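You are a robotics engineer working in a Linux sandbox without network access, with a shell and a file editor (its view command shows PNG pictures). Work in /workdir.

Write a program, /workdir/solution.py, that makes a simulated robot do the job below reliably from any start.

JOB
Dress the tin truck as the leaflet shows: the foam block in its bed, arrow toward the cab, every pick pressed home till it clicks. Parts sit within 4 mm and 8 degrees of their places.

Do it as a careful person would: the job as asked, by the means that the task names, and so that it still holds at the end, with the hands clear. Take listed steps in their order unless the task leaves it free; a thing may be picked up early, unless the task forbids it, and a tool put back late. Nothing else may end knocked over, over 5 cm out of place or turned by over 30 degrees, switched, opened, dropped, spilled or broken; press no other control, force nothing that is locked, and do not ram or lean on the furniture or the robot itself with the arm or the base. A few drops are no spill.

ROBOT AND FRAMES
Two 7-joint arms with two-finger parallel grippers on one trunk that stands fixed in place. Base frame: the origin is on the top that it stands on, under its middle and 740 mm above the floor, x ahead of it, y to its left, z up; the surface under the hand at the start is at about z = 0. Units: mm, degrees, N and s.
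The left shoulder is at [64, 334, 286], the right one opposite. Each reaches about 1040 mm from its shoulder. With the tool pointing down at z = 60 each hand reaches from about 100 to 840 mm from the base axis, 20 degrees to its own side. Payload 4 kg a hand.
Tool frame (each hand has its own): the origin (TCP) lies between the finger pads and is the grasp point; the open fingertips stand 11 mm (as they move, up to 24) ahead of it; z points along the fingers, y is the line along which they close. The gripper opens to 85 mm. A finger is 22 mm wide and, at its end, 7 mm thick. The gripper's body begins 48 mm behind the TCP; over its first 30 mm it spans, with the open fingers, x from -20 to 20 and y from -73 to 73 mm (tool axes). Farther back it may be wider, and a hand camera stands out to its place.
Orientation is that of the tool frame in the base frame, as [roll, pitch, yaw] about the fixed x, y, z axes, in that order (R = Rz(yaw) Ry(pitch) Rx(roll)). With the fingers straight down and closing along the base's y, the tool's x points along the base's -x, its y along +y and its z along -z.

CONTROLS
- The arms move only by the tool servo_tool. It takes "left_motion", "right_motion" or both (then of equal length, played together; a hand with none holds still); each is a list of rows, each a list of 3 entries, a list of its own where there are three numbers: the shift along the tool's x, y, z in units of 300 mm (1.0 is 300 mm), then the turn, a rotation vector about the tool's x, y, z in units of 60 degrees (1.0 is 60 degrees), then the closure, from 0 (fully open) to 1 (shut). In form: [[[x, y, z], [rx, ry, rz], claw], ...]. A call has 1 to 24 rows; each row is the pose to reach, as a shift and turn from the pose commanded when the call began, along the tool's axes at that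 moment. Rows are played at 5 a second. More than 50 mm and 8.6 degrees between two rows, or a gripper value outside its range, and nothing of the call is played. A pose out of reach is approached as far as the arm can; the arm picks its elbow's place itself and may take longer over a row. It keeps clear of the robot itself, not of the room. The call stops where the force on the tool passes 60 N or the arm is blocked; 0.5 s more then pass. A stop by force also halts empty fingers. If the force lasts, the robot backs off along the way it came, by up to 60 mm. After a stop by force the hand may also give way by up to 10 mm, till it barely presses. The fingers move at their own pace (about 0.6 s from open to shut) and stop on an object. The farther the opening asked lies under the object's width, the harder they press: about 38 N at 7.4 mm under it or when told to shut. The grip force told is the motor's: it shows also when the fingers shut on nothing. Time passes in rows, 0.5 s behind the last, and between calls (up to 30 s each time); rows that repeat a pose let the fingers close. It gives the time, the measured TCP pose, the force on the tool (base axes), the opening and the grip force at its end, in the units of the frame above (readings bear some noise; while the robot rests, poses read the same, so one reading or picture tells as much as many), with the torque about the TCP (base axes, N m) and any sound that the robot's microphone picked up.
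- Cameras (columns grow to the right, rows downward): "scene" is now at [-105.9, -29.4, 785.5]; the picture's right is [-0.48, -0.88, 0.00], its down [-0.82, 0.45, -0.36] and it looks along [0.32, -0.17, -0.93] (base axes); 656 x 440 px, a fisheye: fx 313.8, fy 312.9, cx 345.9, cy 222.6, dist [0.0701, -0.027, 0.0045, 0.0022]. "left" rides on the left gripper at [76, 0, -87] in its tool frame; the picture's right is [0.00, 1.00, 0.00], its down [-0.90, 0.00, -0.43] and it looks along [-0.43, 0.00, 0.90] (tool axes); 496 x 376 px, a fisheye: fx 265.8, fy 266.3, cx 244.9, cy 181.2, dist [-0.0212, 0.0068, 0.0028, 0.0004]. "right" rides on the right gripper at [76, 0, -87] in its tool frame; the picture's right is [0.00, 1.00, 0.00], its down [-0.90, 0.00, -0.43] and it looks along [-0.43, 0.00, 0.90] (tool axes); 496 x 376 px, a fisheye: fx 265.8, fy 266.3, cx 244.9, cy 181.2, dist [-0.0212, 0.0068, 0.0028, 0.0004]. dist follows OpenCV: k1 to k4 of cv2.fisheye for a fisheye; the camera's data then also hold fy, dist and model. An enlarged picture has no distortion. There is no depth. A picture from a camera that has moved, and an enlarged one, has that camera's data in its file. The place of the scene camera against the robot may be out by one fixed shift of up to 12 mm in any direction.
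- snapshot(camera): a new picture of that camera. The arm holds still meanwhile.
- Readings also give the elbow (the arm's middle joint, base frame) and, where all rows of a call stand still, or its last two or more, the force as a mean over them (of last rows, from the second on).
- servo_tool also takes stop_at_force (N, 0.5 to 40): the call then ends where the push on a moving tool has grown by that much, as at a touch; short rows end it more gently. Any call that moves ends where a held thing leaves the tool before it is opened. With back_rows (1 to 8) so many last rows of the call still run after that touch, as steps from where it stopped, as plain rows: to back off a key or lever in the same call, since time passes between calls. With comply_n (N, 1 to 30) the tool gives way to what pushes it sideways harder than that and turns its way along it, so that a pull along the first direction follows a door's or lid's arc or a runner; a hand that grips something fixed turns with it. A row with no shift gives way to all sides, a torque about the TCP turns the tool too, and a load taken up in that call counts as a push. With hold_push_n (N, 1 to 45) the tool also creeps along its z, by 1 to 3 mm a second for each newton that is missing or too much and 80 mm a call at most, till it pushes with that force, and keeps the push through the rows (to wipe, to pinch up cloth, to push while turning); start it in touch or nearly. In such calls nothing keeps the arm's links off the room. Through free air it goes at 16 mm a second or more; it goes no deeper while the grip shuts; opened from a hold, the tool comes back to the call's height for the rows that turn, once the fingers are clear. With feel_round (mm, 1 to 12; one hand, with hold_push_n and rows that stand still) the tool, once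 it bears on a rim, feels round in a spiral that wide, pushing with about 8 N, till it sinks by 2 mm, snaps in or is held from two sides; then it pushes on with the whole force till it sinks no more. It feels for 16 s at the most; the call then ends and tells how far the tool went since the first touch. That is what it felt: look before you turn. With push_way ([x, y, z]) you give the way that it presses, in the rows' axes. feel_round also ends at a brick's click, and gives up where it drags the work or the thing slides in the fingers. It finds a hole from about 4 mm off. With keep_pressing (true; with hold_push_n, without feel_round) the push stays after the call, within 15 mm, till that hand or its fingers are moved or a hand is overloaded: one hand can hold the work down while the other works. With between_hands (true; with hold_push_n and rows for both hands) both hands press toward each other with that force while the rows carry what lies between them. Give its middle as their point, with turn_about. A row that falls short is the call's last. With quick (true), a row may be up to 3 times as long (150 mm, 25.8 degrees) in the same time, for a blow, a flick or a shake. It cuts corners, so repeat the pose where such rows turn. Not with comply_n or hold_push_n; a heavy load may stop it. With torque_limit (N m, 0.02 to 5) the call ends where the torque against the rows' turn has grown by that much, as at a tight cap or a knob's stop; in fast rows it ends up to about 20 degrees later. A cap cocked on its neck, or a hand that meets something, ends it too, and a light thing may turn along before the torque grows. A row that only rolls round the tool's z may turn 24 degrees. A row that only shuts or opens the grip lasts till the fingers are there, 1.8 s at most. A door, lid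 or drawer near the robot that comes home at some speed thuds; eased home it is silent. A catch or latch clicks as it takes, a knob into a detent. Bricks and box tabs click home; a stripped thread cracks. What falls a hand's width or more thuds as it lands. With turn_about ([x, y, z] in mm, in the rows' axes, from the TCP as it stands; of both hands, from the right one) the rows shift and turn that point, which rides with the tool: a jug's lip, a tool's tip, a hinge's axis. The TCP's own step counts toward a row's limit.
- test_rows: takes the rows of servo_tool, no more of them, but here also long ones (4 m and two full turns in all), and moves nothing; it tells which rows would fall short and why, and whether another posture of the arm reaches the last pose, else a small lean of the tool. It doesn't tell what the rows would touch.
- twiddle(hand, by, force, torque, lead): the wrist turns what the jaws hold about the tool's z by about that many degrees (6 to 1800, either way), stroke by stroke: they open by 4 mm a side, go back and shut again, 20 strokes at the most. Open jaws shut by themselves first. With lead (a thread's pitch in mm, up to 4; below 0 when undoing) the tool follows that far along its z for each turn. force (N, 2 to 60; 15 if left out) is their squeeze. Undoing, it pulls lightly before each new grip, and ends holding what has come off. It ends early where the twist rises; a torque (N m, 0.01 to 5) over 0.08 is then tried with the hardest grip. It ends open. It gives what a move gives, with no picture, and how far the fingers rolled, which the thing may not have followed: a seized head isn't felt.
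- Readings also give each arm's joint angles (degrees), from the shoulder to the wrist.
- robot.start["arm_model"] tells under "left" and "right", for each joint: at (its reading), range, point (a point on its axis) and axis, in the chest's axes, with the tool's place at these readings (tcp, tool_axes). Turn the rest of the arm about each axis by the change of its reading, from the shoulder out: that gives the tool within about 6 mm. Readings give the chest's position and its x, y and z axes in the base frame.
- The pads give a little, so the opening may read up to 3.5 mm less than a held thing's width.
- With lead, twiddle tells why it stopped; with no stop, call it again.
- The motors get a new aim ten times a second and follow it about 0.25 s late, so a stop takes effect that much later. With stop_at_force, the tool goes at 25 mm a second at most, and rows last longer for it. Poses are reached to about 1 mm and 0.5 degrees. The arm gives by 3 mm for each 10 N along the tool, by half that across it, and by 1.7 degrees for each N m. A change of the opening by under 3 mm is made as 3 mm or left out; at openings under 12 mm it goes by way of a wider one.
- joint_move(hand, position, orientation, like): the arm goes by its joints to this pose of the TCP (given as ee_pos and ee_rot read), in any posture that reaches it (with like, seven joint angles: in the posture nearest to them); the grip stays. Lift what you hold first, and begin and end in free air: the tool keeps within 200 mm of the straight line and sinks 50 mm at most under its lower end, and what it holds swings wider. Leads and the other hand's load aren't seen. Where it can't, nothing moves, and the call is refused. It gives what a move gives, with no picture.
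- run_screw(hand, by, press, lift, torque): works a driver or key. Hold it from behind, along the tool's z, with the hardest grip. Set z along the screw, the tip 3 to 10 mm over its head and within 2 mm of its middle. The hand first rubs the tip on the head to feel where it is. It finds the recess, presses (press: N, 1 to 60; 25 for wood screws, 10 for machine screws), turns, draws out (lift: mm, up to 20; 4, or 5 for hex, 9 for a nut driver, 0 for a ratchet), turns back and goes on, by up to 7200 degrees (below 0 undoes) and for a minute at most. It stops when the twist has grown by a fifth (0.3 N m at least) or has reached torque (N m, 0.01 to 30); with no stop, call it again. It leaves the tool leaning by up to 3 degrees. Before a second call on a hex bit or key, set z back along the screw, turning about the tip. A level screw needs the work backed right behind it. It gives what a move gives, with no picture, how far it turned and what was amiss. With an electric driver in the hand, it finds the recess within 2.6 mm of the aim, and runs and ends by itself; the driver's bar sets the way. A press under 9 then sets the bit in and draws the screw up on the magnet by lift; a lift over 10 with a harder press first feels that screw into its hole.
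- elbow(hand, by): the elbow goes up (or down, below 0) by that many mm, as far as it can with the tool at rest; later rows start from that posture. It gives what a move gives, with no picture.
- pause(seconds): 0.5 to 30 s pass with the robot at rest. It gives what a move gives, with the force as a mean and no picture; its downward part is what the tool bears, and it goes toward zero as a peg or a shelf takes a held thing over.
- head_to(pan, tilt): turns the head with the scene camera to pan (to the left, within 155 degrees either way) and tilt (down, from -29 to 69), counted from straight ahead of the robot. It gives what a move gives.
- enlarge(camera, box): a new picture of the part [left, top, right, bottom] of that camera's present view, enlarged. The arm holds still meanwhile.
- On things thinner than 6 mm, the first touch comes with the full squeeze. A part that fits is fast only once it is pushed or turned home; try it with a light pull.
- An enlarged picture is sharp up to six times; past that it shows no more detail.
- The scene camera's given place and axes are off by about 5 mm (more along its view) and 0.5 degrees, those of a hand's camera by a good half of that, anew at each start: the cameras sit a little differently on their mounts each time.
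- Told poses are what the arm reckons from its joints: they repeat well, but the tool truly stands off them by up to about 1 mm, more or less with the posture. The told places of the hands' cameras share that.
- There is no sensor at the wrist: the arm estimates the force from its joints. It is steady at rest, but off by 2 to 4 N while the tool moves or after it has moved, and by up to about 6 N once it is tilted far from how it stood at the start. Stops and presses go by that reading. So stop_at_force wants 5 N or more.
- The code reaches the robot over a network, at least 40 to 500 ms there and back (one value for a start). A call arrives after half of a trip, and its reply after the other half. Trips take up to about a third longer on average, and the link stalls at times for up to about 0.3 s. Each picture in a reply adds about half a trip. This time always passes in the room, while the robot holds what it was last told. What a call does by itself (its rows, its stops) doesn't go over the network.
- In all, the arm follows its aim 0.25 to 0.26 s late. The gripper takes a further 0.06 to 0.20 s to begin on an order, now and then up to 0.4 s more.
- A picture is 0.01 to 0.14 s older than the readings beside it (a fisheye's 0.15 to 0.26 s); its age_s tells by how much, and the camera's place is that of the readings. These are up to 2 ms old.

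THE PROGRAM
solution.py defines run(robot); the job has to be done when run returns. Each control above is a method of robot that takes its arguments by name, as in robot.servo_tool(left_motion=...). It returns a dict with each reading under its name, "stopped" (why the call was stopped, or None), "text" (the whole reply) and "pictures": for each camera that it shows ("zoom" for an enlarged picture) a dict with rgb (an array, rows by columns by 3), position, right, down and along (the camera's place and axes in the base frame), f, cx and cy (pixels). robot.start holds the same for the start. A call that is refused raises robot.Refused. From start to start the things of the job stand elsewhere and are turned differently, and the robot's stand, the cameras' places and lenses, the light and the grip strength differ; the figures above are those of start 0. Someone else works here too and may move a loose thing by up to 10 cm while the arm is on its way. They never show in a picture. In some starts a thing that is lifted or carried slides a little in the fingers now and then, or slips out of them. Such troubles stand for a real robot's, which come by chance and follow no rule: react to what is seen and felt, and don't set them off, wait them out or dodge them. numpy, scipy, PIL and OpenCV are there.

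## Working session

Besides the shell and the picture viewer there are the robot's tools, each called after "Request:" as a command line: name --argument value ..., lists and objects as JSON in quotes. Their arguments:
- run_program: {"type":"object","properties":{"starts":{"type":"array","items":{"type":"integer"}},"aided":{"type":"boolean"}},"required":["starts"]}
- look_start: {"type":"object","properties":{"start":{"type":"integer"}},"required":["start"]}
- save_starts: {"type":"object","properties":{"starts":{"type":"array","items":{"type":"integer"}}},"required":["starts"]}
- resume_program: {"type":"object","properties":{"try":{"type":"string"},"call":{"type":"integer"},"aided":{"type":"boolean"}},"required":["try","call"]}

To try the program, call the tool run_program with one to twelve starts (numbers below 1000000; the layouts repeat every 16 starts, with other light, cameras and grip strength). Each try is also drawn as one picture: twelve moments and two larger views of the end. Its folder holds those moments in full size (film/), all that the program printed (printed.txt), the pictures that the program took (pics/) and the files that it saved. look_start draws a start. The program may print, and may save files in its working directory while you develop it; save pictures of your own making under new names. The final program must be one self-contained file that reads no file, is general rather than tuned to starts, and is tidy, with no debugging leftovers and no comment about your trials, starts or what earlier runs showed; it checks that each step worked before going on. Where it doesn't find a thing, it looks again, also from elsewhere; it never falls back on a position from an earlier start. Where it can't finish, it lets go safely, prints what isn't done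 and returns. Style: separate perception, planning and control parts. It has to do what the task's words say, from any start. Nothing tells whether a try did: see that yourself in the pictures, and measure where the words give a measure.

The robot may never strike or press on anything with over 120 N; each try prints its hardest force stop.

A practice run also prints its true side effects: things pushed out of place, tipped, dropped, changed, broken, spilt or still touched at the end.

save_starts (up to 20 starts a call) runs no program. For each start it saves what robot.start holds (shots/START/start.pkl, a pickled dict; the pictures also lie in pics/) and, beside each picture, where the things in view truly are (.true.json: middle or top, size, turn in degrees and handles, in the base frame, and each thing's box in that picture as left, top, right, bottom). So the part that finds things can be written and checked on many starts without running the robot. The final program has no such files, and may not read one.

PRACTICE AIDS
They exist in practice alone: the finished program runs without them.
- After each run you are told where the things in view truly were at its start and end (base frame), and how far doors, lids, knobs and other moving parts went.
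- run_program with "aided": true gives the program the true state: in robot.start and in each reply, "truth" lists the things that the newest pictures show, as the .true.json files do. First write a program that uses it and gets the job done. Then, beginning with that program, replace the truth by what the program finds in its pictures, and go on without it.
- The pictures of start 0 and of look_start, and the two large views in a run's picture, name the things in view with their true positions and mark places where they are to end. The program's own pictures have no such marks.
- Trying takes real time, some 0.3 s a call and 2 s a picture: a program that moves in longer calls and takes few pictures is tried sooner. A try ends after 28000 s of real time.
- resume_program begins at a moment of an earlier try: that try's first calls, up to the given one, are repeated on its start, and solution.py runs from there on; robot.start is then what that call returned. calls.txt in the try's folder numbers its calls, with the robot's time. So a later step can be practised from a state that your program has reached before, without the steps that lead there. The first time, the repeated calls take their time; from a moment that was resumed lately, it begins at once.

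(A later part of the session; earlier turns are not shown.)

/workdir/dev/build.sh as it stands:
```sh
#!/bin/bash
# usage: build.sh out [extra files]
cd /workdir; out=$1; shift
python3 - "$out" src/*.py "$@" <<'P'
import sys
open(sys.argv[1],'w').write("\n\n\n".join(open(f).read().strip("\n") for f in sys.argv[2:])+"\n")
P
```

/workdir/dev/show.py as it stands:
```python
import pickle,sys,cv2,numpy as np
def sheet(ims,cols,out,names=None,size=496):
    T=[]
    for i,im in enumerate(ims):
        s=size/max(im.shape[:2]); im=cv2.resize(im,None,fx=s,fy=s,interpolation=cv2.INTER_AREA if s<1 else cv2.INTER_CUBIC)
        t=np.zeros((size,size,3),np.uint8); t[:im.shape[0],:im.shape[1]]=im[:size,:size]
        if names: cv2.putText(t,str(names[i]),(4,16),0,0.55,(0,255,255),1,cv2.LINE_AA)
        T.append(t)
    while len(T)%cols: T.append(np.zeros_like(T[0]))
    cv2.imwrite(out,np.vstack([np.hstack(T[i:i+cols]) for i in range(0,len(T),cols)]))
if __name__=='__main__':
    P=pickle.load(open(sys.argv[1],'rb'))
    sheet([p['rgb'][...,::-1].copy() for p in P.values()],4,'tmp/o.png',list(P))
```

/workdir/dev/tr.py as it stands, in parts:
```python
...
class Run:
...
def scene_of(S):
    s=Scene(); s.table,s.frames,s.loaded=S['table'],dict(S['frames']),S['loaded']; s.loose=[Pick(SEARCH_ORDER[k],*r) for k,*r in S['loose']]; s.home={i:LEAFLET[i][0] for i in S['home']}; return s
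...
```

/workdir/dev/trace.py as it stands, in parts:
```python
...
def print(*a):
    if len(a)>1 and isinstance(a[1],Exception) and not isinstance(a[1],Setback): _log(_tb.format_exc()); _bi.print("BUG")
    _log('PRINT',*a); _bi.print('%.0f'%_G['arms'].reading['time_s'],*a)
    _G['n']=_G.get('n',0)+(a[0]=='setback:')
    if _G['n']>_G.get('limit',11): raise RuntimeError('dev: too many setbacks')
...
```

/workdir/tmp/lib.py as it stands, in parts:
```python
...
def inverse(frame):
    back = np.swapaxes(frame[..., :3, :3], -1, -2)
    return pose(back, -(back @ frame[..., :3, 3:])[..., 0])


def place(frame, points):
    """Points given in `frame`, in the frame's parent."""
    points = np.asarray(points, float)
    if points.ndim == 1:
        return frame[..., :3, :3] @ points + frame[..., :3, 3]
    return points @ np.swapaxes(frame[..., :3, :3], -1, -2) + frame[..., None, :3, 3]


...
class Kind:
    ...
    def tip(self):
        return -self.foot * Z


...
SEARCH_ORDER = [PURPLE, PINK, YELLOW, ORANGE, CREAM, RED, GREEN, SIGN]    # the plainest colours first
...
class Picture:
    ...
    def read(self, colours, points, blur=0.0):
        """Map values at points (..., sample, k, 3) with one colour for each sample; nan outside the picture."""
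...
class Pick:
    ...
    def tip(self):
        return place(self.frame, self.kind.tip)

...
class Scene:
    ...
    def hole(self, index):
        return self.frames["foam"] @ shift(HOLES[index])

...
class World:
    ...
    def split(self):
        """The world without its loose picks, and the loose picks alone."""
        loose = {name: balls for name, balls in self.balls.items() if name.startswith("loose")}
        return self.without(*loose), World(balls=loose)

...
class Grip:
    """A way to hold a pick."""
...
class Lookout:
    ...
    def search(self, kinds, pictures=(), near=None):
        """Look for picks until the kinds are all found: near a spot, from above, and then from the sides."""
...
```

```bash
cd /workdir; for r in runs/032_start69 runs/032_start66 runs/032_start89; do echo $r; grep -A1 "follow_foam True\|missed its hole" $r/log.txt | grep -v "^--" | python3 -c "
import sys,re
L=sys.stdin.read().split('\n')
for i,l in enumerate(L):
    if 'PRINT' in l and 'missed' in l: print(l[:100])
    if 'follow_foam True' in l:
        m=re.findall(r'\[([^\[\]]*)\]',l); t=re.findall(r'\[([-\d., ]+)\], ([-\d.]+)',L[i+1])
        print(l[:16],m[0],'|',m[1],'|',t)
"; done; awk '$1>=1190 && $1<=1331' runs/032_start69/log.txt | cut -c1-200 | awk '!/inhand/ || ++n%4==1'
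```

```text
runs/032_start69
 255.9 #128 p40  -1.2 -0.6 -0.6 |  247.7 -291.7   47.1 | [('247.0, -160.0, 124.0', '90.0'), ('248.0, -291.0, 102.0', '90.0')]
 362.2 #187 p48  2.  0.9 0.6 |  249.7 -290.8   47.7 | [('247.0, -160.0, 124.0', '90.0'), ('249.0, -290.0, 102.0', '90.0')]
 459.2 #242 p56  0.6 1.4 0.2 |  250.3 -289.4   48.  | [('247.0, -158.0, 124.0', '91.0'), ('250.0, -289.0, 102.0', '91.0')]
 564.5 #301 p64  -0.7  2.1 -1.3 |  249.6 -287.3   46.7 | [('247.0, -156.0, 124.0', '91.0'), ('250.0, -286.0, 102.0', '91.0')]
 614.9 #332 p71   0.2 -0.1 -0.2 |  249.7 -287.4   46.5 | [('247.0, -156.0, 124.0', '91.0'), ('250.0, -286.0, 102.0', '91.0')]
 768.1 #405 p85  0.  0.4 0.3 |  249.7 -287.1   46.9 | [('247.0, -156.0, 124.0', '91.0'), ('250.0, -287.0, 102.0', '91.0')]
 864.4 #455 p93  0.8 1.2 0.1 |  250.6 -285.9   46.9 | [('247.0, -156.0, 124.0', '91.0'), ('250.0, -285.0, 102.0', '91.0')]
 944.4 #500 p100  0.1  3.1 -0.1 |  250.6 -282.7   46.8 | [('248.0, -152.0, 124.0', '91.0'), ('251.0, -282.0, 102.0', '91.0')]
1055.0 #558 p108 0.2 0.5 0.2 |  250.8 -282.2   47.  | [('248.0, -152.0, 124.0', '91.0'), ('251.0, -282.0, 102.0', '91.0')]
1144.5 #613 p116  1.3 -0.6  0.  |  248.7 -282.9   47.  | [('248.0, -153.0, 124.0', '91.0'), ('250.0, -282.0, 102.0', '91.0')]
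1270.4 #680 p127 -0.3  0.8 -0.  |  248.9 -282.8   46.1 | [('248.0, -153.0, 124.0', '91.0'), ('249.0, -282.0, 102.0', '91.0')]
1305.4 #701 p129 PRINT setback: the green leaf missed its hole
1310.3 #704 p130 -0.1 -3.6  0.  |  248.8 -286.4   46.1 | [('248.0, -156.0, 124.0', '91.0'), ('250.0, -285.0, 102.0', '91.0')]
1413.4 #759 p138  1.3 -1.4  0.  |  248.5 -287.8   46.1 | [('248.0, -157.0, 124.0', '91.0'), ('249.0, -285.0, 102.0', '91.0')]
1523.0 #803 p145 -0.1  0.1 -0.  |  248.4 -287.7   46.1 | [('248.0, -157.0, 124.0', '91.0'), ('249.0, -285.0, 102.0', '91.0')]
1660.2 #877 p157 0.1 0.1 0.  |  249.9 -419.1   46.3 | [('248.0, -285.0, 124.0', '91.0'), ('250.0, -417.0, 102.0', '91.0')]
1713.0 #909 p163 1.  1.5 0.  |  250.9 -417.6   46.4 | [('248.0, -285.0, 124.0', '91.0'), ('251.0, -417.0, 102.0', '91.0')]
runs/032_start66
 234.2 #119 p39   0.8 -1.5 -2.3 |  295.3 -274.9   46.3 | [('295.0, -142.0, 124.0', '90.0'), ('295.0, -274.0, 102.0', '90.0')]
 361.9 #193 p54   0.2 -0.2  0.2 |  293.1 -275.8   45.5 | [('295.0, -143.0, 124.0', '90.0'), ('294.0, -274.0, 102.0', '90.0')]
 461.1 #243 p61  -0.2  0.2  0.2 |  292.9 -275.5   45.7 | [('295.0, -143.0, 124.0', '90.0'), ('293.0, -274.0, 102.0', '90.0')]
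 545.1 #292 p70  -0.4 -1.2  0.  |  292.5 -276.7   45.7 | [('295.0, -144.0, 124.0', '90.0'), ('293.0, -275.0, 102.0', '90.0')]
 654.1 #350 p79  1.7 0.4 1.9 |  294.2 -276.4   47.6 | [('294.0, -144.0, 124.0', '90.0'), ('293.0, -275.0, 102.0', '90.0')]
 753.7 #405 p88  0.7 0.4 0.4 |  294.8 -276.    48.  | [('294.0, -143.0, 124.0', '90.0'), ('294.0, -274.0, 102.0', '91.0')]
 845.5 #456 p96  -0.6  2.4 -1.2 |  294.2 -273.5   46.9 | [('294.0, -142.0, 124.0', '90.0'), ('295.0, -272.0, 102.0', '90.0')]
 984.1 #526 p106 1.5 0.8 0.2 |  295.7 -272.7   47.1 | [('294.0, -142.0, 124.0', '90.0'), ('295.0, -271.0, 102.0', '90.0')]
1168.0 #627 p123 -0.5  0.9 -0.  |  293.4 -272.7   45.8 | [('294.0, -142.0, 124.0', '90.0'), ('295.0, -272.0, 102.0', '90.0')]
1233.0 #664 p130 -1.2 -0.2  0.  |  292.2 -272.9   45.8 | [('294.0, -142.0, 124.0', '90.0'), ('295.0, -272.0, 102.0', '90.0')]
1268.5 #686 p132 PRINT setback: the red leaf missed its hole
1278.5 #691 p133 -0.5 -4.3  0.  |  291.7 -277.3   45.8 | [('294.0, -148.0, 124.0', '90.0'), ('294.0, -278.0, 102.0', '90.0')]
1314.0 #715 p135 PRINT setback: the red leaf missed its hole
1319.5 #719 p136  0.9 -8.4  0.4 |  292.6 -285.7   46.2 | [('294.0, -155.0, 124.0', '90.0'), ('294.0, -285.0, 102.0', '90.0')]
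1403.2 #759 p143  2.3 -0.4  1.  |  294.9 -286.1   47.2 | [('294.0, -155.0, 124.0', '90.0'), ('294.0, -285.0, 102.0', '90.0')]
1563.8 #831 p154  0.4 -0.  -0.  |  294.4 -206.3   46.4 | [('295.0, -75.0, 124.0', '90.0'), ('295.0, -205.0, 102.0', '90.0')]
1696.6 #897 p166 -1.4 -0.2  0.  |  294.  -205.7   46.3 | [('295.0, -74.0, 124.0', '90.0'), ('295.0, -204.0, 102.0', '90.0')]
1756.9 #933 p172  0.1  0.6 -0.  |  294.1 -205.1   46.3 | [('295.0, -74.0, 124.0', '90.0'), ('295.0, -204.0, 102.0', '90.0')]
runs/032_start89
 344.7 #162 p47   0.6  0.4 -0.8 |  344.6 -271.1   45.5 | [('345.0, -140.0, 124.0', '90.0'), ('344.0, -270.0, 102.0', '90.0')]
 436.3 #208 p54  -0.9  1.  -0.5 |  343.7 -270.1   45.  | [('345.0, -140.0, 124.0', '90.0'), ('345.0, -270.0, 102.0', '90.0')]
 542.5 #264 p62  0.1 0.8 0.1 |  343.8 -269.3   45.2 | [('345.0, -139.0, 124.0', '90.0'), ('344.0, -268.0, 102.0', '90.0')]
 637.9 #318 p70   1.3  1.4 -0.1 |  345.1 -267.9   45.  | [('345.0, -139.0, 124.0', '90.0'), ('344.0, -268.0, 102.0', '90.0')]
 736.0 #372 p79  -0.6 -0.3  0.4 |  344.5 -268.2   45.5 | [('345.0, -139.0, 124.0', '90.0'), ('344.0, -268.0, 102.0', '89.0')]
 826.5 #422 p88  1.  0.5 0.1 |  345.5 -267.6   45.6 | [('345.0, -139.0, 124.0', '90.0'), ('345.0, -267.0, 102.0', '90.0')]
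 913.0 #469 p96  1.2 1.  0.  |  346.7 -266.6   45.6 | [('345.0, -138.0, 124.0', '90.0'), ('346.0, -266.0, 102.0', '90.0')]
1027.4 #532 p104 0.8 1.  0.  |  347.5 -265.7   45.6 | [('345.0, -137.0, 124.0', '90.0'), ('346.0, -265.0, 102.0', '90.0')]
1120.4 #585 p112  3.3 -3.1  0.  |  348.5 -268.7   45.6 | [('345.0, -140.0, 124.0', '90.0'), ('346.0, -268.0, 102.0', '90.0')]
1148.4 #605 p114 PRINT setback: the red leaf missed its hole
1154.2 #609 p115  0.1  1.3 -0.  |  348.6 -267.4   45.6 | [('345.0, -138.0, 124.0', '90.0'), ('346.0, -266.0, 102.0', '90.0')]
1351.5 #691 p125  3.1  0.9 -0.  |  348.1 -266.5   45.6 | [('345.0, -137.0, 124.0', '90.0'), ('346.0, -265.0, 102.0', '90.0')]
1454.0 #742 p133 2.3 1.4 0.1 |  345.7 -265.1   45.7 | [('345.0, -137.0, 124.0', '90.0'), ('344.0, -265.0, 102.0', '90.0')]
1502.4 #771 p139 1.  2.3 0.  |  344.6 -262.9   45.7 | [('345.0, -134.0, 124.0', '90.0'), ('344.0, -262.0, 102.0', '90.0')]
1193.3 #642 p121     . r [ 186.  -617.5   96.1] F [-0.8 -2.1 -0.4] gap 5.1 35.4  
1193.3 #642 p121  hand_over <face z136 lean15 bite9.0 op24>
1194.7 #643 p121     . l [ 218.2 -176.7  332.2] F [-3.   1.4 -2.7] gap 24.0 0.1  
1194.7 #643 p121   park left
1213.0 #650 p121   measure
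1213.0 #652 p123    inhand <green leaf [ 356. -144.  279.] ax[-44  22  87] s0.73 sp1.6 err[0.  0.3 1. ] dt0(t29) dyaw-1> [-0.7 -1.  -0.4] [-0.5  0.2 -1.5]
1213.0 #652 p123    inhand <green leaf [ 354. -143.  285.] ax[-44  22  87] s0.61 sp2.0 err[-2.5  0.8  6.9] dt0(t29) dyaw-1> [-1.5 -0.9  6. ] [-0.4  0.1 -1.3]
1225.1 #657 p123     . l [ 300.1 -124.3  369.5] F [ 0.2 -1.2 -0.5] gap 24.0 0.1  
1227.1 #658 p123     . l [ 315.1 -127.2  351.9] F [ 0.6 -1.2 -0.3] gap 24.0 0.1  
1228.3 #659 p123     . l [ 315.2 -125.   350.4] F [-0.1  2.3 -0.8] gap 8.1 38.6  
1229.7 #660 p123     . r [ 398.3 -179.1  208.6] F [-1.9 -1.9  0.6] gap 18.1 0.1  
1231.5 #661 p123  show 9
1250.8 #668 p124   follow_foam False [0. 0. 0.] 0.0 [ 248.7 -282.9   47. ]
1250.8 #668 p124   truth [('bare tin ', [248.0, -153.0, 124.0], 91.0, 0), ('floral fo', [249.0, -282.0, 102.0], 91.0, 0)]
1250.8 #669 p125   follow_foam False [0. 0. 0.] 0.0 [ 248.7 -282.9   47. ]
1250.8 #669 p125   truth [('bare tin ', [248.0, -153.0, 124.0], 91.0, 0), ('floral fo', [249.0, -282.0, 102.0], 91.0, 0)]
1250.8 #669 p125  = show False 
1250.8 #669 p125  look_at_foam (right)
1259.1 #674 p126  = look_at_foam () 
1259.1 #674 p126  show 9
1270.4 #680 p127   follow_foam True [-0.3  0.8 -0. ] 0.0 [ 248.9 -282.8   46.1]
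1270.4 #680 p127   truth [('bare tin ', [248.0, -153.0, 124.0], 91.0, 0), ('floral fo', [249.0, -282.0, 102.0], 91.0, 0)]
1270.4 #680 p127  = show True 
1270.4 #680 p127  measure
1270.4 #682 p129   inhand <green leaf [ 378. -280.  269.] ax[  8  -1 100] s0.59 sp1.1 err[ 0.3 -0.4 -0.2] dt-0(t5) dyaw-0> [ 1.   0.5 -0. ] [-4.7  0.6  0. ]
1270.4 #682 p129   inhand <green leaf [ 378. -280.  269.] ax[  8  -1 100] s0.59 sp1.1 err[ 0.4 -0.3  0.2] dt-0(t5) dyaw-0> [0.9 0.6 0.4] [-4.7  0.6 -0.1]
1270.4 #682 p129  insert 9
1276.8 #685 p129     . l [ 291.4 -207.   321.8] F [ 0.5  0.2 -0.2] gap 7.6 39.1  
1277.8 #686 p129     . l [ 292.3 -206.3  315.5] F [0.3 0.  0.4] gap 7.6 38.8  
1281.6 #687 p129     . l [ 291.7 -206.3  310. ] F [-0.9  1.3 -0.4] gap 7.6 37.9 stopped in row 16 (left hand): FORCE 
1283.4 #689 p129     . l [ 291.8 -204.2  315.9] F [-1.1  0.3 -1. ] gap 7.6 38.9  
1286.7 #690 p129     . l [ 291.9 -204.3  310. ] F [-0.7 -0.5 -0.1] gap 7.6 38.8 stopped in row 14 (left hand): FORCE 
1288.7 #692 p129     . l [ 292.2 -209.3  315.9] F [-0.4  0.3 -1.9] gap 7.6 38.5  
1291.7 #693 p129     . l [ 291.6 -208.9  309.8] F [-0.9 -0.2  0.5] gap 7.6 38.7 stopped in row 12 (left hand): FORCE 
1293.7 #695 p129     . l [ 289.2 -206.5  315.3] F [-0.7  0.1 -0.4] gap 7.6 39.1  
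1297.4 #696 p129     . l [ 289.2 -207.1  310.2] F [-0.4 -0.8 -1. ] gap 7.6 38.5 stopped in row 15 (left hand): FORCE 
1299.3 #698 p129     . l [ 295.  -206.4  314.8] F [-1.3 -0.4  0.3] gap 7.6 38.6  
1303.0 #699 p129     . l [ 294. -206.  310.] F [-0.8  0.4  0.6] gap 7.6 38.8 stopped in row 16 (left hand): FORCE 
1305.4 #701 p129  !! insert the green leaf missed its hole
1305.4 #701 p129 !! plant the green leaf missed its hole
1305.4 #701 p129 PRINT setback: the green leaf missed its hole
1305.4 #701 p129 plant 9
1305.4 #701 p129  show 9
1310.3 #704 p130   follow_foam True [-0.1 -3.6  0. ] -0.0 [ 248.8 -286.4   46.1]
1310.3 #704 p130   truth [('bare tin ', [248.0, -156.0, 124.0], 91.0, 0), ('floral fo', [250.0, -285.0, 102.0], 91.0, 0)]
1310.3 #704 p130  = show True 
1310.3 #704 p130  measure
1310.3 #706 p132   inhand <green leaf [ 406. -279.  270.] ax[  1   0 100] s0.59 sp1.1 err[0.7 0.1 0.6] dt1(t0) dyaw-0> [-0.3  0.1  0.8] [-0.7  0.   0. ]
1310.3 #706 p132   inhand <green leaf [ 406. -279.  270.] ax[  1   0 100] s0.59 sp1.1 err[0.8 0.2 0.9] dt1(t0) dyaw-0> [-0.4  0.2  1.1] [-0.7  0.   0. ]
1310.3 #706 p132   inhand <green leaf [ 406. -279.  270.] ax[  1   0 100] s0.59 sp1.1 err[0.8 0.4 1.4] dt1(t0) dyaw-0> [-0.6  0.2  1.6] [-0.7  0.  -0. ]
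1310.3 #706 p132  insert 9
1316.4 #709 p132     . l [ 291.8 -210.1  321.9] F [-0.2  0.4 -0.9] gap 7.6 38.8  
1317.3 #710 p132     . l [ 291.2 -210.2  315.1] F [-0.8  1.  -0.1] gap 7.6 38.9  
1322.0 #711 p132     . l [ 291.5 -210.6  300.7] F [-1.1  0.2 -0.6] gap 7.6 38.5  
1323.9 #712 p132     . l [ 291.1 -210.   289. ] F [-1.2 -0.3 -0.1] gap 7.6 38.7  
1323.9 #712 p132  = insert <ins yaw90 short0 c0.8> 
1323.9 #712 p132  push_home left [[ 291.3 -210.3  281.8] z[  9 -27 -96] x[  2  96 -27]]
1325.7 #713 p132     . l [ 290.7 -211.2  283.3] F [-1.5  0.2  5.2] gap 7.6 39.4  
1329.0 #717 p132     . l [ 291.7 -212.1  282. ] F [-1.  -1.  10.5] gap 7.6 38.3  snap
1329.8 #718 p132  = push_home True 
1330.8 #719 p132    . l [ 291.1 -210.6  282.3] F [ 0.9 -1.5  7.5] gap 7.6 38.5  
```

```bash
cd /workdir; cat src/70_looking.py; cat dev/tr.py
```

```text
# =============================================================================
# The job: looking
# =============================================================================

ROUGH, FINE = 2.5, 0.7    # how far a camera may be off before and after its calibration


class Lookout:
    """Takes the pictures that keep the scene up to date."""

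    def __init__(self, arms, scene, pilot):
        self.arms, self.scene, self.pilot = arms, scene, pilot

    def overview(self, spot, hands=HANDS, leans=(0, 10, 20, 30)):
        """A whole and an enlarged picture from high above a spot."""
        eyes = eyes_round(spot, leans, [SURVEY_HEIGHT])
        hand = self.pilot.face(spot, eyes, 0.2 * angle_between(eyes - spot, Z), hands)
        return [self.arms.picture(hand), self.arms.picture(hand, SURVEY_BOX)]

    def survey(self):
        """Find the large things, looking again from elsewhere while some are missing; gives the pictures."""
        pictures = []
        for offset in (0 * Z, np.array([-70.0, 90, 0])):
            for hand, x, y in SURVEY:
                with contextlib.suppress(Setback):
                    pictures += self.overview(np.array([x, y, 0]) + offset, [hand])
            for camera in self.arms.cameras.values():
                own = [picture for picture in pictures if picture.camera is camera and picture.lens is None]
                camera.grey = table_grey(own) if own else camera.grey
            missing = self.scene.read_survey(pictures)
            if not missing:
                break
        if "truck" in missing or "foam" in missing:
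            raise Setback("not found: " + ", ".join(missing))
        return pictures

    def foam_picture(self, hand, margin=22.0):
        return self.arms.close_up(hand, place(self.scene.frames["foam"], HOLES), margin)

    def look_at_foam(self, hands=HANDS):
        """Locate the foam by its rings from above; gives the picture and the rings."""
        scene, earlier = self.scene, []
        for _ in range(5):
            foam = scene.frames["foam"]
            spot = place(foam, 95 * Z)
            eyes = eyes_round(spot, (0, 12, 24), (240, 320))
            costs = (0.15 * angle_between(eyes - spot, Z) + 6 * sameness(spot, eyes, earlier, 20)
                     + 8 * hidden_share(scene.world(), eyes, place(foam, HOLES[scene.free_holes()] + Z)))
            picture = self.foam_picture(self.pilot.face(spot, eyes, costs, hands), 35)
            moved = foam_by_heads(picture, foam, scene.home)
            if moved is not None:
                scene.move_foam(moved)
                continue
            guesses = upright(np.array([0, -16, 16]), 0, 0) if scene.loaded else turn(Z, [0, 180])
            found = locate_foam(picture, foam @ guesses, scene.free_holes())
            if found:
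                scene.move_foam(found[0])
                return picture, found[1]
            earlier.append(picture.eye)
            self.find_foam_anew(hands)
        raise Setback("the foam's holes are not in sight")

    def find_foam_anew(self, hands):
        """Look from high above for a foam block, or a loaded truck, that is not where it was."""
        scene = self.scene
        if scene.loaded:
            self.find_truck_anew()
            scene.frames["foam"] = scene.bed()
            return
        foam = scene.frames["foam"]
        rough = find_foam(self.overview(foam[:3, 3] * (1, 1, 0), hands), foam[2, 3])
        if rough is not None:
            scene.frames["foam"] = rough

    def find_truck_anew(self):
        spots = place(self.scene.frames["truck"], np.outer([-150, 0, 150], X))
        truck = find_truck(sum((self.overview(spot) for spot in spots), []), self.scene.table)
        if truck is not None:
            self.scene.frames["truck"] = truck

    def calibrate(self, hand):
        """Calibrate a hand's camera on the foam."""
        sightings = [self.look_at_foam([hand])]
        turns = [self.arms.tool(hand)]
        while len(sightings) < 4 and len(turns) < 7:
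            foam = self.scene.frames["foam"]
            spot = place(foam, 95 * Z)
            eyes = eyes_round(spot, (15, 30, 42), (220, 300))
            turned = np.min([apart(looking_poses(spot, eyes), tool)[1] for tool in turns], 0)
            costs = (12 * hidden_share(self.scene.world(), eyes, place(foam, HOLES + Z))
                     + 6 * sameness(spot, eyes, [picture.eye for picture, _ in sightings], 50))
            self.pilot.face(spot, eyes, costs[:, None] + 0.1 * np.maximum(0, 75 - turned), [hand])
            turns.append(self.arms.tool(hand))
            picture = self.foam_picture(hand)
            rings = find_rings(picture, foam, 10)
            if len(rings) >= 6 and fit_foam(picture, rings, foam)[1] < 0.3:
                sightings.append((picture, rings))
        foam, miss = calibrate(sightings, self.scene.frames["foam"])
        if miss > 1.5:
            self.arms.cameras[hand].mount = np.eye(4)
            raise Setback("the views of the foam disagree")
        self.scene.move_foam(foam)

    def look_at_bed(self, hand):
        """Measure the truck's frame by the rim of its bed."""
        for _ in range(3):
            truck, pictures = self.scene.frames["truck"], []
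            spot = place(truck, BED_FLOOR * (1, 1, 0) + BED_RIM["height"] * Z)
            for side in (-1, 1):
                eyes = eyes_round(spot, (0, 10, 20), (230,))
                wanted = place(truck, (-15, 70 * side, 220)) + spot - truck[:3, 3]
                self.pilot.face(spot, eyes, 0.05 * np.linalg.norm(eyes - wanted, axis=1), [hand])
                pictures.append(self.arms.close_up(hand, spot + 80 * directions_round([90], 90), 45))
            truck, match = fit_truck(pictures, truck)
            if match > 0.06:
                self.scene.frames["truck"] = truck
                return
            self.find_truck_anew()
        raise Setback("the truck's bed is not in sight")

    def look_at_rack(self, name):
        rack = self.scene.frames[name]
        pictures = sum((self.overview(spot) for spot in place(rack, np.outer([-110, 110], X))), [])
        found = find_rack(pictures, BOXES[name][0])
        if found is not None and apart(found, rack)[0] < 40:
            self.scene.frames[name] = found

    def hideouts(self):
        """Spots at which picks escape the view from above, each with the way from which to look and its lean."""
        frames, spots = self.scene.frames, []
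        for name, height, places in (("square rack", 90, [(0, 0, 0, 1), (0, 0, 1, -1)]),
                                     ("truck", 20, [(-217, 0, -1, 0), (217, 0, 1, 0)]),
                                     ("long rack", 80, [(-110, 0, -1, 1), (110, 0, 1, 1)]),
                                     ("truck", 20, [(x, 90 * side, 0, side) for side in (-1, 1) for x in (-110, 110)])):
            spots += [(place(frames[name], (x, y, height)), frames[name][:3, :3] @ unit((dx, dy, 0)))
                      for x, y, dx, dy in places if name in frames]
        return spots

    def look_aslant(self, spot, side):
        eyes = eyes_round(spot, (35, 45, 55), (330, 420), 15)
        wanted = spot + 330 * unit(side + Z)
        costs = 0.08 * angle_between(eyes - spot, wanted - spot) + 8 * hidden_share(self.scene.fixtures(), eyes, spot[None])
        return self.arms.close_up(self.pilot.face(spot, eyes, costs), spot, 150)

    def search(self, kinds, pictures=(), near=None):
        """Look for picks until the kinds are all found: near a spot, from above, and then from the sides."""
        pictures, doubtful = list(pictures), []
        above = [np.array([x, y, 0.0]) for _, x, y in SURVEY] if not pictures else []
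        if near is not None:
            above = [near * (1, 1, 0), *sorted(above, key=lambda spot: np.linalg.norm(spot - near))]
        looks = [(None, None)] * bool(pictures) + [(spot, None) for spot in above] + self.hideouts()
        for spot, side in looks:
            wanted, showing = [kind for kind in self.scene.missing() if kind in kinds], pictures
            if not wanted:
                return
            if spot is not None:
                try:
                    fresh = self.overview(spot) if side is None else [self.look_aslant(spot, side)]
                except NoWay:
                    continue
                showing, pictures = fresh + clearest(pictures, spot, self.scene.fixtures(), 3), pictures + fresh
            found = self.scene.find(wanted, showing, ROUGH)
            self.scene.loose += [pick for pick in found if pick.score > SURE]
            doubtful += [pick for pick in found if pick.score <= SURE]
        for pick in distinct(doubtful, self.scene.loose):
            if pick.kind in self.scene.missing():
                self.scene.loose.append(pick)

    def examine(self, pick):
        """Measure a loose pick from several sides; gives it anew, with the pictures."""
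        kind, pictures, hands, best = pick.kind, [], HANDS, pick
        for count in range(1, 6):
            eyes = eyes_round(best.middle, (0, 20, 35, 50, 62), (230, 350))
            costs = pick_view_costs(self.scene.lacking(pick).world(), best, eyes, [picture.eye for picture in pictures])
            hands = [self.pilot.face(best.middle, eyes, costs, hands)]
            pictures.append(self.arms.close_up(hands[0], place(best.frame, [kind.tip, kind.top * Z]), 50))
            if count == 1:
                continue
            fits = [resting_pick(kind, best.frame, pictures, self.scene.fixtures(), FINE)]
            if fits[0].score < CLEAR:
                fits += self.scene.lacking(pick).find([kind], pictures, FINE)
            fit = settled(max(fits, key=lambda fit: fit.score), pictures, self.scene.fixtures(), FINE)
            best = fit if fit.score > LIKELY else best
            if fit.score > (CLEAR if count < 3 else SURE) and fit.spread < 2.5 or fit.score < UNSEEN:
                break
        self.scene.loose.remove(pick)
        if fit.score < LIKELY + 0.04:
            raise Lost(f"the {kind.name} is not where it was seen", pick.middle)
        fit.frame = shift(np.clip((fit.balls[:, 3] - fit.balls[:, 2]).max(), 0, 3) * Z) @ fit.frame
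        self.scene.loose.append(fit)
        return fit, pictures

    def pick_picture(self, hand, pick, margin=28.0):
        return self.arms.close_up(hand, place(pick.frame, [pick.kind.tip, pick.kind.top * Z]), margin)

    def follow_foam(self, hand):
        """Correct the foam's frame by the rings that a hand's camera sees from where it is."""
        foam, picture, world = self.scene.frames["foam"], self.foam_picture(hand, 15), self.scene.fixtures()
        if foam_by_heads(picture, foam, self.scene.home) is not None:
            return False
        holes = [hole for hole in self.scene.free_holes()
                 if hidden_share(world, picture.eye[None], place(foam, HOLES[hole, None] + Z))[0] == 0]
        for reach in (5, 13):
            rings = find_rings(picture, foam, reach, holes)
            if rings:
                foam, miss = fit_foam(picture, rings, foam, (4, 4, 0.3, 0.1, 0.1, 0.6))
                if miss < 0.5:
                    self.scene.move_foam(foam)
                    return True
        return False
import sys,pickle,glob,json,os,numpy as np,cv2,subprocess
sys.path[:0]=['/workdir/tmp','/workdir/dev']
if not os.environ.get('NOBUILD'): subprocess.run(['/workdir/dev/build.sh','/workdir/tmp/lib.py'])
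from lib import *
import lib
from show import sheet
np.set_printoptions(precision=1,suppress=True,linewidth=200)
class Run:
    def __init__(s,n,run=None):
        s.dir=sorted(glob.glob(f'/workdir/runs/{run or "*"}_start{n}'))[-1]; D=pickle.load(open(s.dir+'/t.pkl','rb')); s.meta,s.states,s.moves=D['pics'],D['states'],D.get('moves')
        s.files=sorted(f for f in glob.glob(s.dir+'/pics/*.png') if not os.path.basename(f).startswith('000'))[-len(s.meta):] if not os.path.exists(s.dir+'/x') else None
        s.files=sorted((f for f in glob.glob(s.dir+'/pics/*.png') if not os.path.basename(f).startswith('000')),key=lambda f:int(os.path.basename(f).split('_')[0]))
    def pic(s,i,final=True):
        m=s.meta[i]; p=Picture.__new__(Picture); p.rgb=cv2.imread(s.files[i])[...,::-1].copy()
        last=[q for q in s.meta if q['hand']==m['hand']][-1] if final else m
        p.camera=Camera(m['hand'],last['mount'],last['grey']); p.robot_balls=m['balls'].astype(float); p.told,p.focal,p.middle,p.lens=m['told'],m['focal'],m['middle'],m['lens']; p.size=np.array(p.rgb.shape[1::-1]); p.truth=m['truth']; p.tools=m['tools']; return p
    def state(s,call=None,pic=None,at=None):
        c=[S for S in s.states if (call is None or S['call']<=call) and (pic is None or S['pic']<=pic) and (at is None or S['at']==at)]; return c[-1]
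def scene_of(S):
    s=Scene(); s.table,s.frames,s.loaded=S['table'],dict(S['frames']),S['loaded']; s.loose=[Pick(SEARCH_ORDER[k],*r) for k,*r in S['loose']]; s.home={i:LEAFLET[i][0] for i in S['home']}; return s
COL=dict(grey=(90,90,90),tin=(230,230,230),cream=(150,230,255),wood=(40,70,120),orange=(0,140,255),yellow=(0,255,255),red=(0,0,255),pink=(200,150,255),purple=(180,0,180),stem=(0,130,0),foam=(200,255,0))
def paint(p): return (sum(p.map(c)[...,None]*np.array(v) for c,v in COL.items())*(1-p.map('black'))[...,None]).astype('u1')
def bgr(p): return p.rgb[...,::-1].copy()
def dots(im,p,pts,col=(0,255,255),r=1.3):
    for u in p.project(np.reshape(pts,(-1,3))):
        if np.abs(u).max()<3000: cv2.circle(im,tuple((u*16).round().astype(int).tolist()),int(r*16),col,-1,cv2.LINE_AA,4)
    return im
def outline(im,p,kind,frame,W=None,col=(255,255,0)):
    pts=kind.outline.contour(frame,p.eye)[0]; v=in_view(kind,frame,p,W or World()); dots(im,p,pts[v],col); dots(im,p,pts[~v],(255,0,255),1); return im
def line(im,p,a,b,col=(0,0,255)):
    u=p.project(np.linspace(a,b,12))
    if np.abs(u).max()<5000: cv2.polylines(im,[(u*16).round().astype(np.int32)],False,col,1,cv2.LINE_AA,4)
def boxes(im,p,F,B,col=(0,0,255)):
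    for b in B:
        c=grid(b[:2],b[2:4],b[4:])
        for i in range(8):
            for k in (1,2,4):
                if not i&k: line(im,p,place(F,c[i]),place(F,c[i|k]),col)
    return im
def truth(p,name): return [t for t in p.truth if name in t['name']]
def held_of(S,p):
    h,k,g=S['held']; g=Grip(**g); return h,SEARCH_ORDER[k],g,p.tools[h]@inverse(g.tool)
def remeasure(R,i):
    """refit the in-hand measurement whose two pictures end at index i"""
    S=[S for S in R.states if S['at']=='measure' and S['pic']==i-1][-1]; P=[R.pic(i-1),R.pic(i)]; h,kind,g,F=held_of(S,P[0]); sc=scene_of(S)
    handle=P[0].tools[h]@shift((fingertip(g.width)-g.bite)*Z)
    return P,kind,F,handle,sc
def remeasure(R,i):
    """the in-hand measurement whose two pictures end at index i"""
    S=[S for S in R.states if S['at']=='measure' and S['pic']==i-1][-1]; P=[R.pic(i-1),R.pic(i)]; h,kind,g,F=held_of(S,P[0]); sc=scene_of(S); T=P[0].tools[h]
    handle=frame_along(F[:3,2],place(T,g.middle),np.cross(T[:3,1],F[:3,2]))
    return P,kind,F,handle,sc,g
def terr(p,pic):
    tt=[t for t in pic.truth if p.kind.name in t['name']]
    L={CREAM:77,PINK:82}.get(p.kind,p.kind.top+p.kind.foot); mid=place(p.frame,(L/2-p.kind.foot)*Z)
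    t=min(tt,key=lambda t:np.linalg.norm(t['centre']-mid)); return mid-t['centre'],t
```

```bash
cd /workdir; cat > tmp/tip.py <<'E'
from tr import *
import re
for n in sys.argv[1:]:
    n,run=(n.split(':')+[None])[:2]
    R=Run(int(n),run); log=open(R.dir+'/log.txt').read().split('\n')
    ins=[(int(l.split()[1][1:]),int(l.split()[-1])) for l in log if re.search(r' insert \d+$',l)]
    mv={m[8]:m for m in R.moves}
    for S,(c,idx) in zip([S for S in R.states if S['at']=='insert'],ins):
        h,k,g=S['held']; g=Grip(**g); kind=SEARCH_ORDER[k]; sc=scene_of(S); H=sc.hole(idx); out=[]
        for j in range(c+1,c+30):
            if j not in mv or j+1 not in mv: continue
            m=mv[j]
            if m[0]!='servo_tool' or m[1]!=h or mv[j+1][1]!=h: continue
            F=mv[j+1][3]@inverse(g.tool); tip=place(F,kind.tip)-H[:3,3]
            if tip[2]<-16: break
            if tip[2]<7 and (m[7] or tip[2]<-5 or not out): out.append('%s%s'%(tip.round(1),'S' if m[7] else ''))
            if tip[2]<-5: break
            if tip[2]>45 and out: break
        print(n,idx,h[0],g.part,*out)
E
export OMP_NUM_THREADS=1; PYTHONPATH=$PYTHONPATH:dev python tmp/tip.py 69 66 89 68 70 75 76 71
```

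```text
69 0 r head [ 0.2 -0.2  4.7] [ 0.1 -0.3 -8.9]
69 1 l head [ 0.5 -0.2  5.4] [-0.6 -0.  -9.5]
69 2 l head [0.1 1.  5.8] [-0.3  0.  -9.8]
69 3 r head
69 3 r head [-0.3 -0.1  5.2] [ 0.4 -0.2 -9. ]
69 4 l head [ 0.  -0.7  5.5] [ 0.  -0.1 -9.4]
69 5 l head [-0.3  0.1  5.3] [-0.3 -0.4 -9.8]
69 6 r head [0.3 0.5 4.9] [-0.   0.2 -8.5]
69 7 l face [-0.6 -0.1  4.5] [ 0.4  0.4 -8. ]
69 8 r face [-1.4 -0.5  5.2] [ 0.7  0.2 -9.3]
69 9 l face [0.9 0.1 5.2] [-0.6 -0.5 -0.3]S [ 0.8  1.7 -0.3]S [-0.4 -2.2 -0.5]S [-1.9 -2.3 -0. ]S [ 2.5 -0.9 -0.2]S
69 9 l face [ 1.2 -0.3  5.4] [ 0.3  0.5 -9.1]
69 10 l face
69 10 l face [-0.2 -0.5  5. ] [-0.1  1.9 -8.4]
69 10 r face [0.7 0.3 5.7] [-0.6 -0.1 -9.8]
69 11 r face [-1.   0.9  4.8] [ 0.5  0.1 -9.6]
66 0 r head [ 0.1 -0.3  4.7] [ 0.2 -0.6 -8.5]
66 1 r head [0.  0.2 5. ] [ 0.4  0.3 -9.5]
66 2 r head [0.3 0.5 4.9] [ 0.2  0.  -9.2]
66 3 r head [0.  0.2 5. ] [ 1.2 -0.3 -9.7]
66 4 l head [0.8 0.1 5.5] [-0.2  0.2 -9.3]
66 5 l head [ 0.2 -0.4  5.3] [-0.4  0.2 -9. ]
66 6 r head [-0.   0.6  5.4] [ 0.2 -0.1 -9.3]
66 7 l face [0.1 0.2 4.3] [ 0.2 -0.5 -8.6]
66 8 l face
66 8 l face [0.4 0.1 5.8] [ 0.3 -1.7 -0.4]S [ 0.7  1.4 -0.3]S [-0.5 -4.3 -0.4]S [-2.5 -1.4 -0.4]S [ 2.5 -1.8 -0.3]S
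66 8 l face [0.3 1.2 5.1] [ 0.7 -0.6  3. ]S [0.1 1.3 2.9]S [ 0.6 -3.5  3.3]S [-2.5  0.6  3.2]S [ 2.9 -1.1  3.2]S
66 8 l face
66 8 l face [-0.7  0.6  4.2] [-0.7  0.1 -8.8]
66 9 r face [ 0.6 -0.2  5.3] [-0.1 -0.4 -9.2]
66 10 l face [0.7 0.5 6. ] [ 0.1 -0.1 -9.2]
66 11 r face [0.5 0.3 4.7] [ 0.4  0.4 -8.7]
89 0 r head [ 0.4 -0.2  4.9] [ 0.4  0.2 -8.8]
89 1 l head [-0.6 -0.3  6.1] [ 0.5  0.3 -9.3]
89 2 l head [ 0.8 -0.2  5.4] [-0.2  0.1 -8.7]
89 3 r head [ 0.3 -0.6  5.2] [-0.  -0.3 -9.4]
89 4 l head [-0.3  0.4  5. ] [ 0.3 -0.7 -9.1]
89 5 l head [ 0.1 -0.4  4.7] [ 0.2 -0.1 -8.8]
89 6 l head [-0.5 -0.2  5.5] [ 0.6  1.  -9.7]
89 7 l face [ 0.3 -0.9  5.5] [-0.3  0.  -8.7]
89 8 r face [-0.7 -0.2  5.2] [0.5 0.1 1.8]S [0.5 2.6 1.9]S [ 0.6 -2.1  1.8]S [-1.6  0.6  1.7]S [2.7 0.8 1.6]S
89 8 r face [-0.2  0.7  5.1] [ 0.2 -0.2 -8.6]
89 9 r face [0.1 1.  5.3] [-0.1 -1.  -8.9]
89 10 r face [0.7 0.4 5.1] [-0.8 -0.2 -8.6]
89 11 r face [0.1 0.3 5.1] [-0.1 -0.6 -9.3]
68 0 r head [-0.5  0.4  5.9] [ 0.4  0.5 -9.6]
68 1 l head [-0.4  0.5  5.1] [ 0.8 -0.4 -9.2]
68 2 l head [ 0.2 -0.4  5.5] [ 0.5  0.4 -9.1]
68 3 r head [-0.6 -0.   5.1] [ 0.3 -0.1 -9.3]
68 4 l head [ 0.3 -0.4  5.3] [-0.3 -0.4 -9. ]
68 5 l head [-0.3  0.4  5.4] [-0.5 -0.1 -8.9]
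68 6 l head [ 0.2 -0.   5.3] [ 0.  -0.3 -8.8]
68 7 l face [ 0.3 -0.2  6. ] [ 0.5 -1.4 -9.1]
68 8 r face [ 0.1 -0.   5.5] [ 0.6 -0.5 -9.1]
68 9 l face [1.6 0.4 4.6] [-0.7 -0.5 -8.9]
68 10 l face [ 0.3 -0.4  4.5] [0.7 0.6 1.1]S [-0.9 -2.3 -9.4]
68 11 r face [-0.5  0.3  5. ] [ 0.  -0.1 -9.2]
70 0 l head [-0.4  0.1  5.4] [ 0.5 -0.3 -8.9]
70 1 l head [-0.  -0.5  4.7] [-0.1  0.6 -9.4]
70 2 l head [-0.1 -0.7  5.1] [-0.3 -0.4  0.5]S [ 0.4 -2.6  0.4]S [-0.3  1.7  0.5]S [ 2.6 -0.1  0.5]S [-3.3 -0.6 -9.6]
70 3 r head [ 0.1 -0.1  4.8] [-0.3 -0.4 -9.1]
70 4 r head [ 0.7 -0.4  5. ] [-0.6  0.4 -9.2]
70 5 r head [1.3 0.2 4.8] [-0.5 -0.2 -8.4]
70 6 l head [ 0.9 -0.1  6.1] [ 0.  -0.3 -9.1]
70 7 l face [-0.5  0.   4.7] [ 0.2  0.  -8. ]
70 8 r face [ 0.8 -0.4  4.7] [-1.1  0.9 -8.8]
70 9 l face [0.  1.5 5.3] [-0.3  0.3 -0. ]S [-0.6 -2.1 -9.6]
70 10 r face [0.3 0.1 4.8] [-0.6  0.1 -9.1]
70 11 r face [ 0.5 -1.   4.7] [ 0.1  0.3 -8.5]
75 0 r head [ 0.5 -0.2  5.9] [-0.1  0.1 -9.1]
75 1 l head [ 0.3 -0.1  5.2] [ 0.   0.2 -8.7]
75 2 r head [-0.2  0.3  4.8] [ 0.5  0.1 -9. ]
75 3 r head [-0.3 -0.8  4.7] [ 0.1 -0.  -9.1]
75 4 l head [-0.2 -0.6  5.5] [-0.2  0.7 -9.4]
75 5 l head [-0.6  0.4  5.6] [-0.4  0.6 -9.9]
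75 6 r head [0.1 0.4 5.2] [ 0.2  0.2 -8.4]
75 7 l face [0.1 0.7 4.9] [ 0.3 -0.1 -9.4]
75 8 l face [ 0.1 -0.2  5.5] [-0.   0.2 -9.4]
75 9 l face [-0.5 -0.4  4.6] [ 1.1 -0.6 -8.6]
75 10 l face [-1.  -0.3  5.2] [ 0.2 -0.9 -8.9]
75 11 l face [ 0.2 -1.2  4.7] [-0.  -0.2 -8.5]
76 0 r head [ 0.3 -0.3  4.8] [ 0.1  0.  -9. ]
76 1 l head [ 0.3 -0.3  5.6] [-0.2 -0.6 -9.3]
76 2 r head [-0.2 -0.2  4.8] [ 0.4  0.2 -8.1]
76 3 r head [-0.4  0.   5.6] [ 0.6  0.9 -9.2]
76 4 r head [ 1.1 -0.3  3.9] [-0.1  0.3 -8.7]
76 5 r head [-0.1 -0.   5.2] [-0.3 -0.4 -9.6]
76 6 r head [ 0.5 -0.2  5.3] [-0.4  0.3 -8.9]
76 7 l face [ 0.3 -0.5  5.5] [-0.4  0.1 -8.8]
76 8 r face [-0.3  0.8  5.3] [ 0.4 -0.4 -8.7]
76 9 l face [-0.6 -1.3  4.4] [ 0.2  0.6 -8.5]
76 10 l face [-0.3  0.2  5.4] [ 0.2 -0.1 -9.2]
76 11 r face [0.8 0.8 5.3] [-0.9 -0.5 -9.2]
71 0 r head [-0.3 -0.1  5.4] [ 0.3 -0.1 -9.9]
71 1 l head [ 0.  -0.4  5.8] [-0.7 -0.4 -8.9]
71 2 l head [-0.1  0.2  5.5] [-0.3  0.3 -9.3]
71 3 l head [0.1 0.3 4.5] [-0.2  0.1 -8.8]
71 4 r head [-0.2 -0.4  4.5] [-0.1 -0.1 -8.5]
71 5 r head [ 0.4 -0.5  4.9] [ 0.2  0.3 -8.8]
71 6 l head [0.3 0.3 4.3] [-0.1  0.2 -8.3]
```

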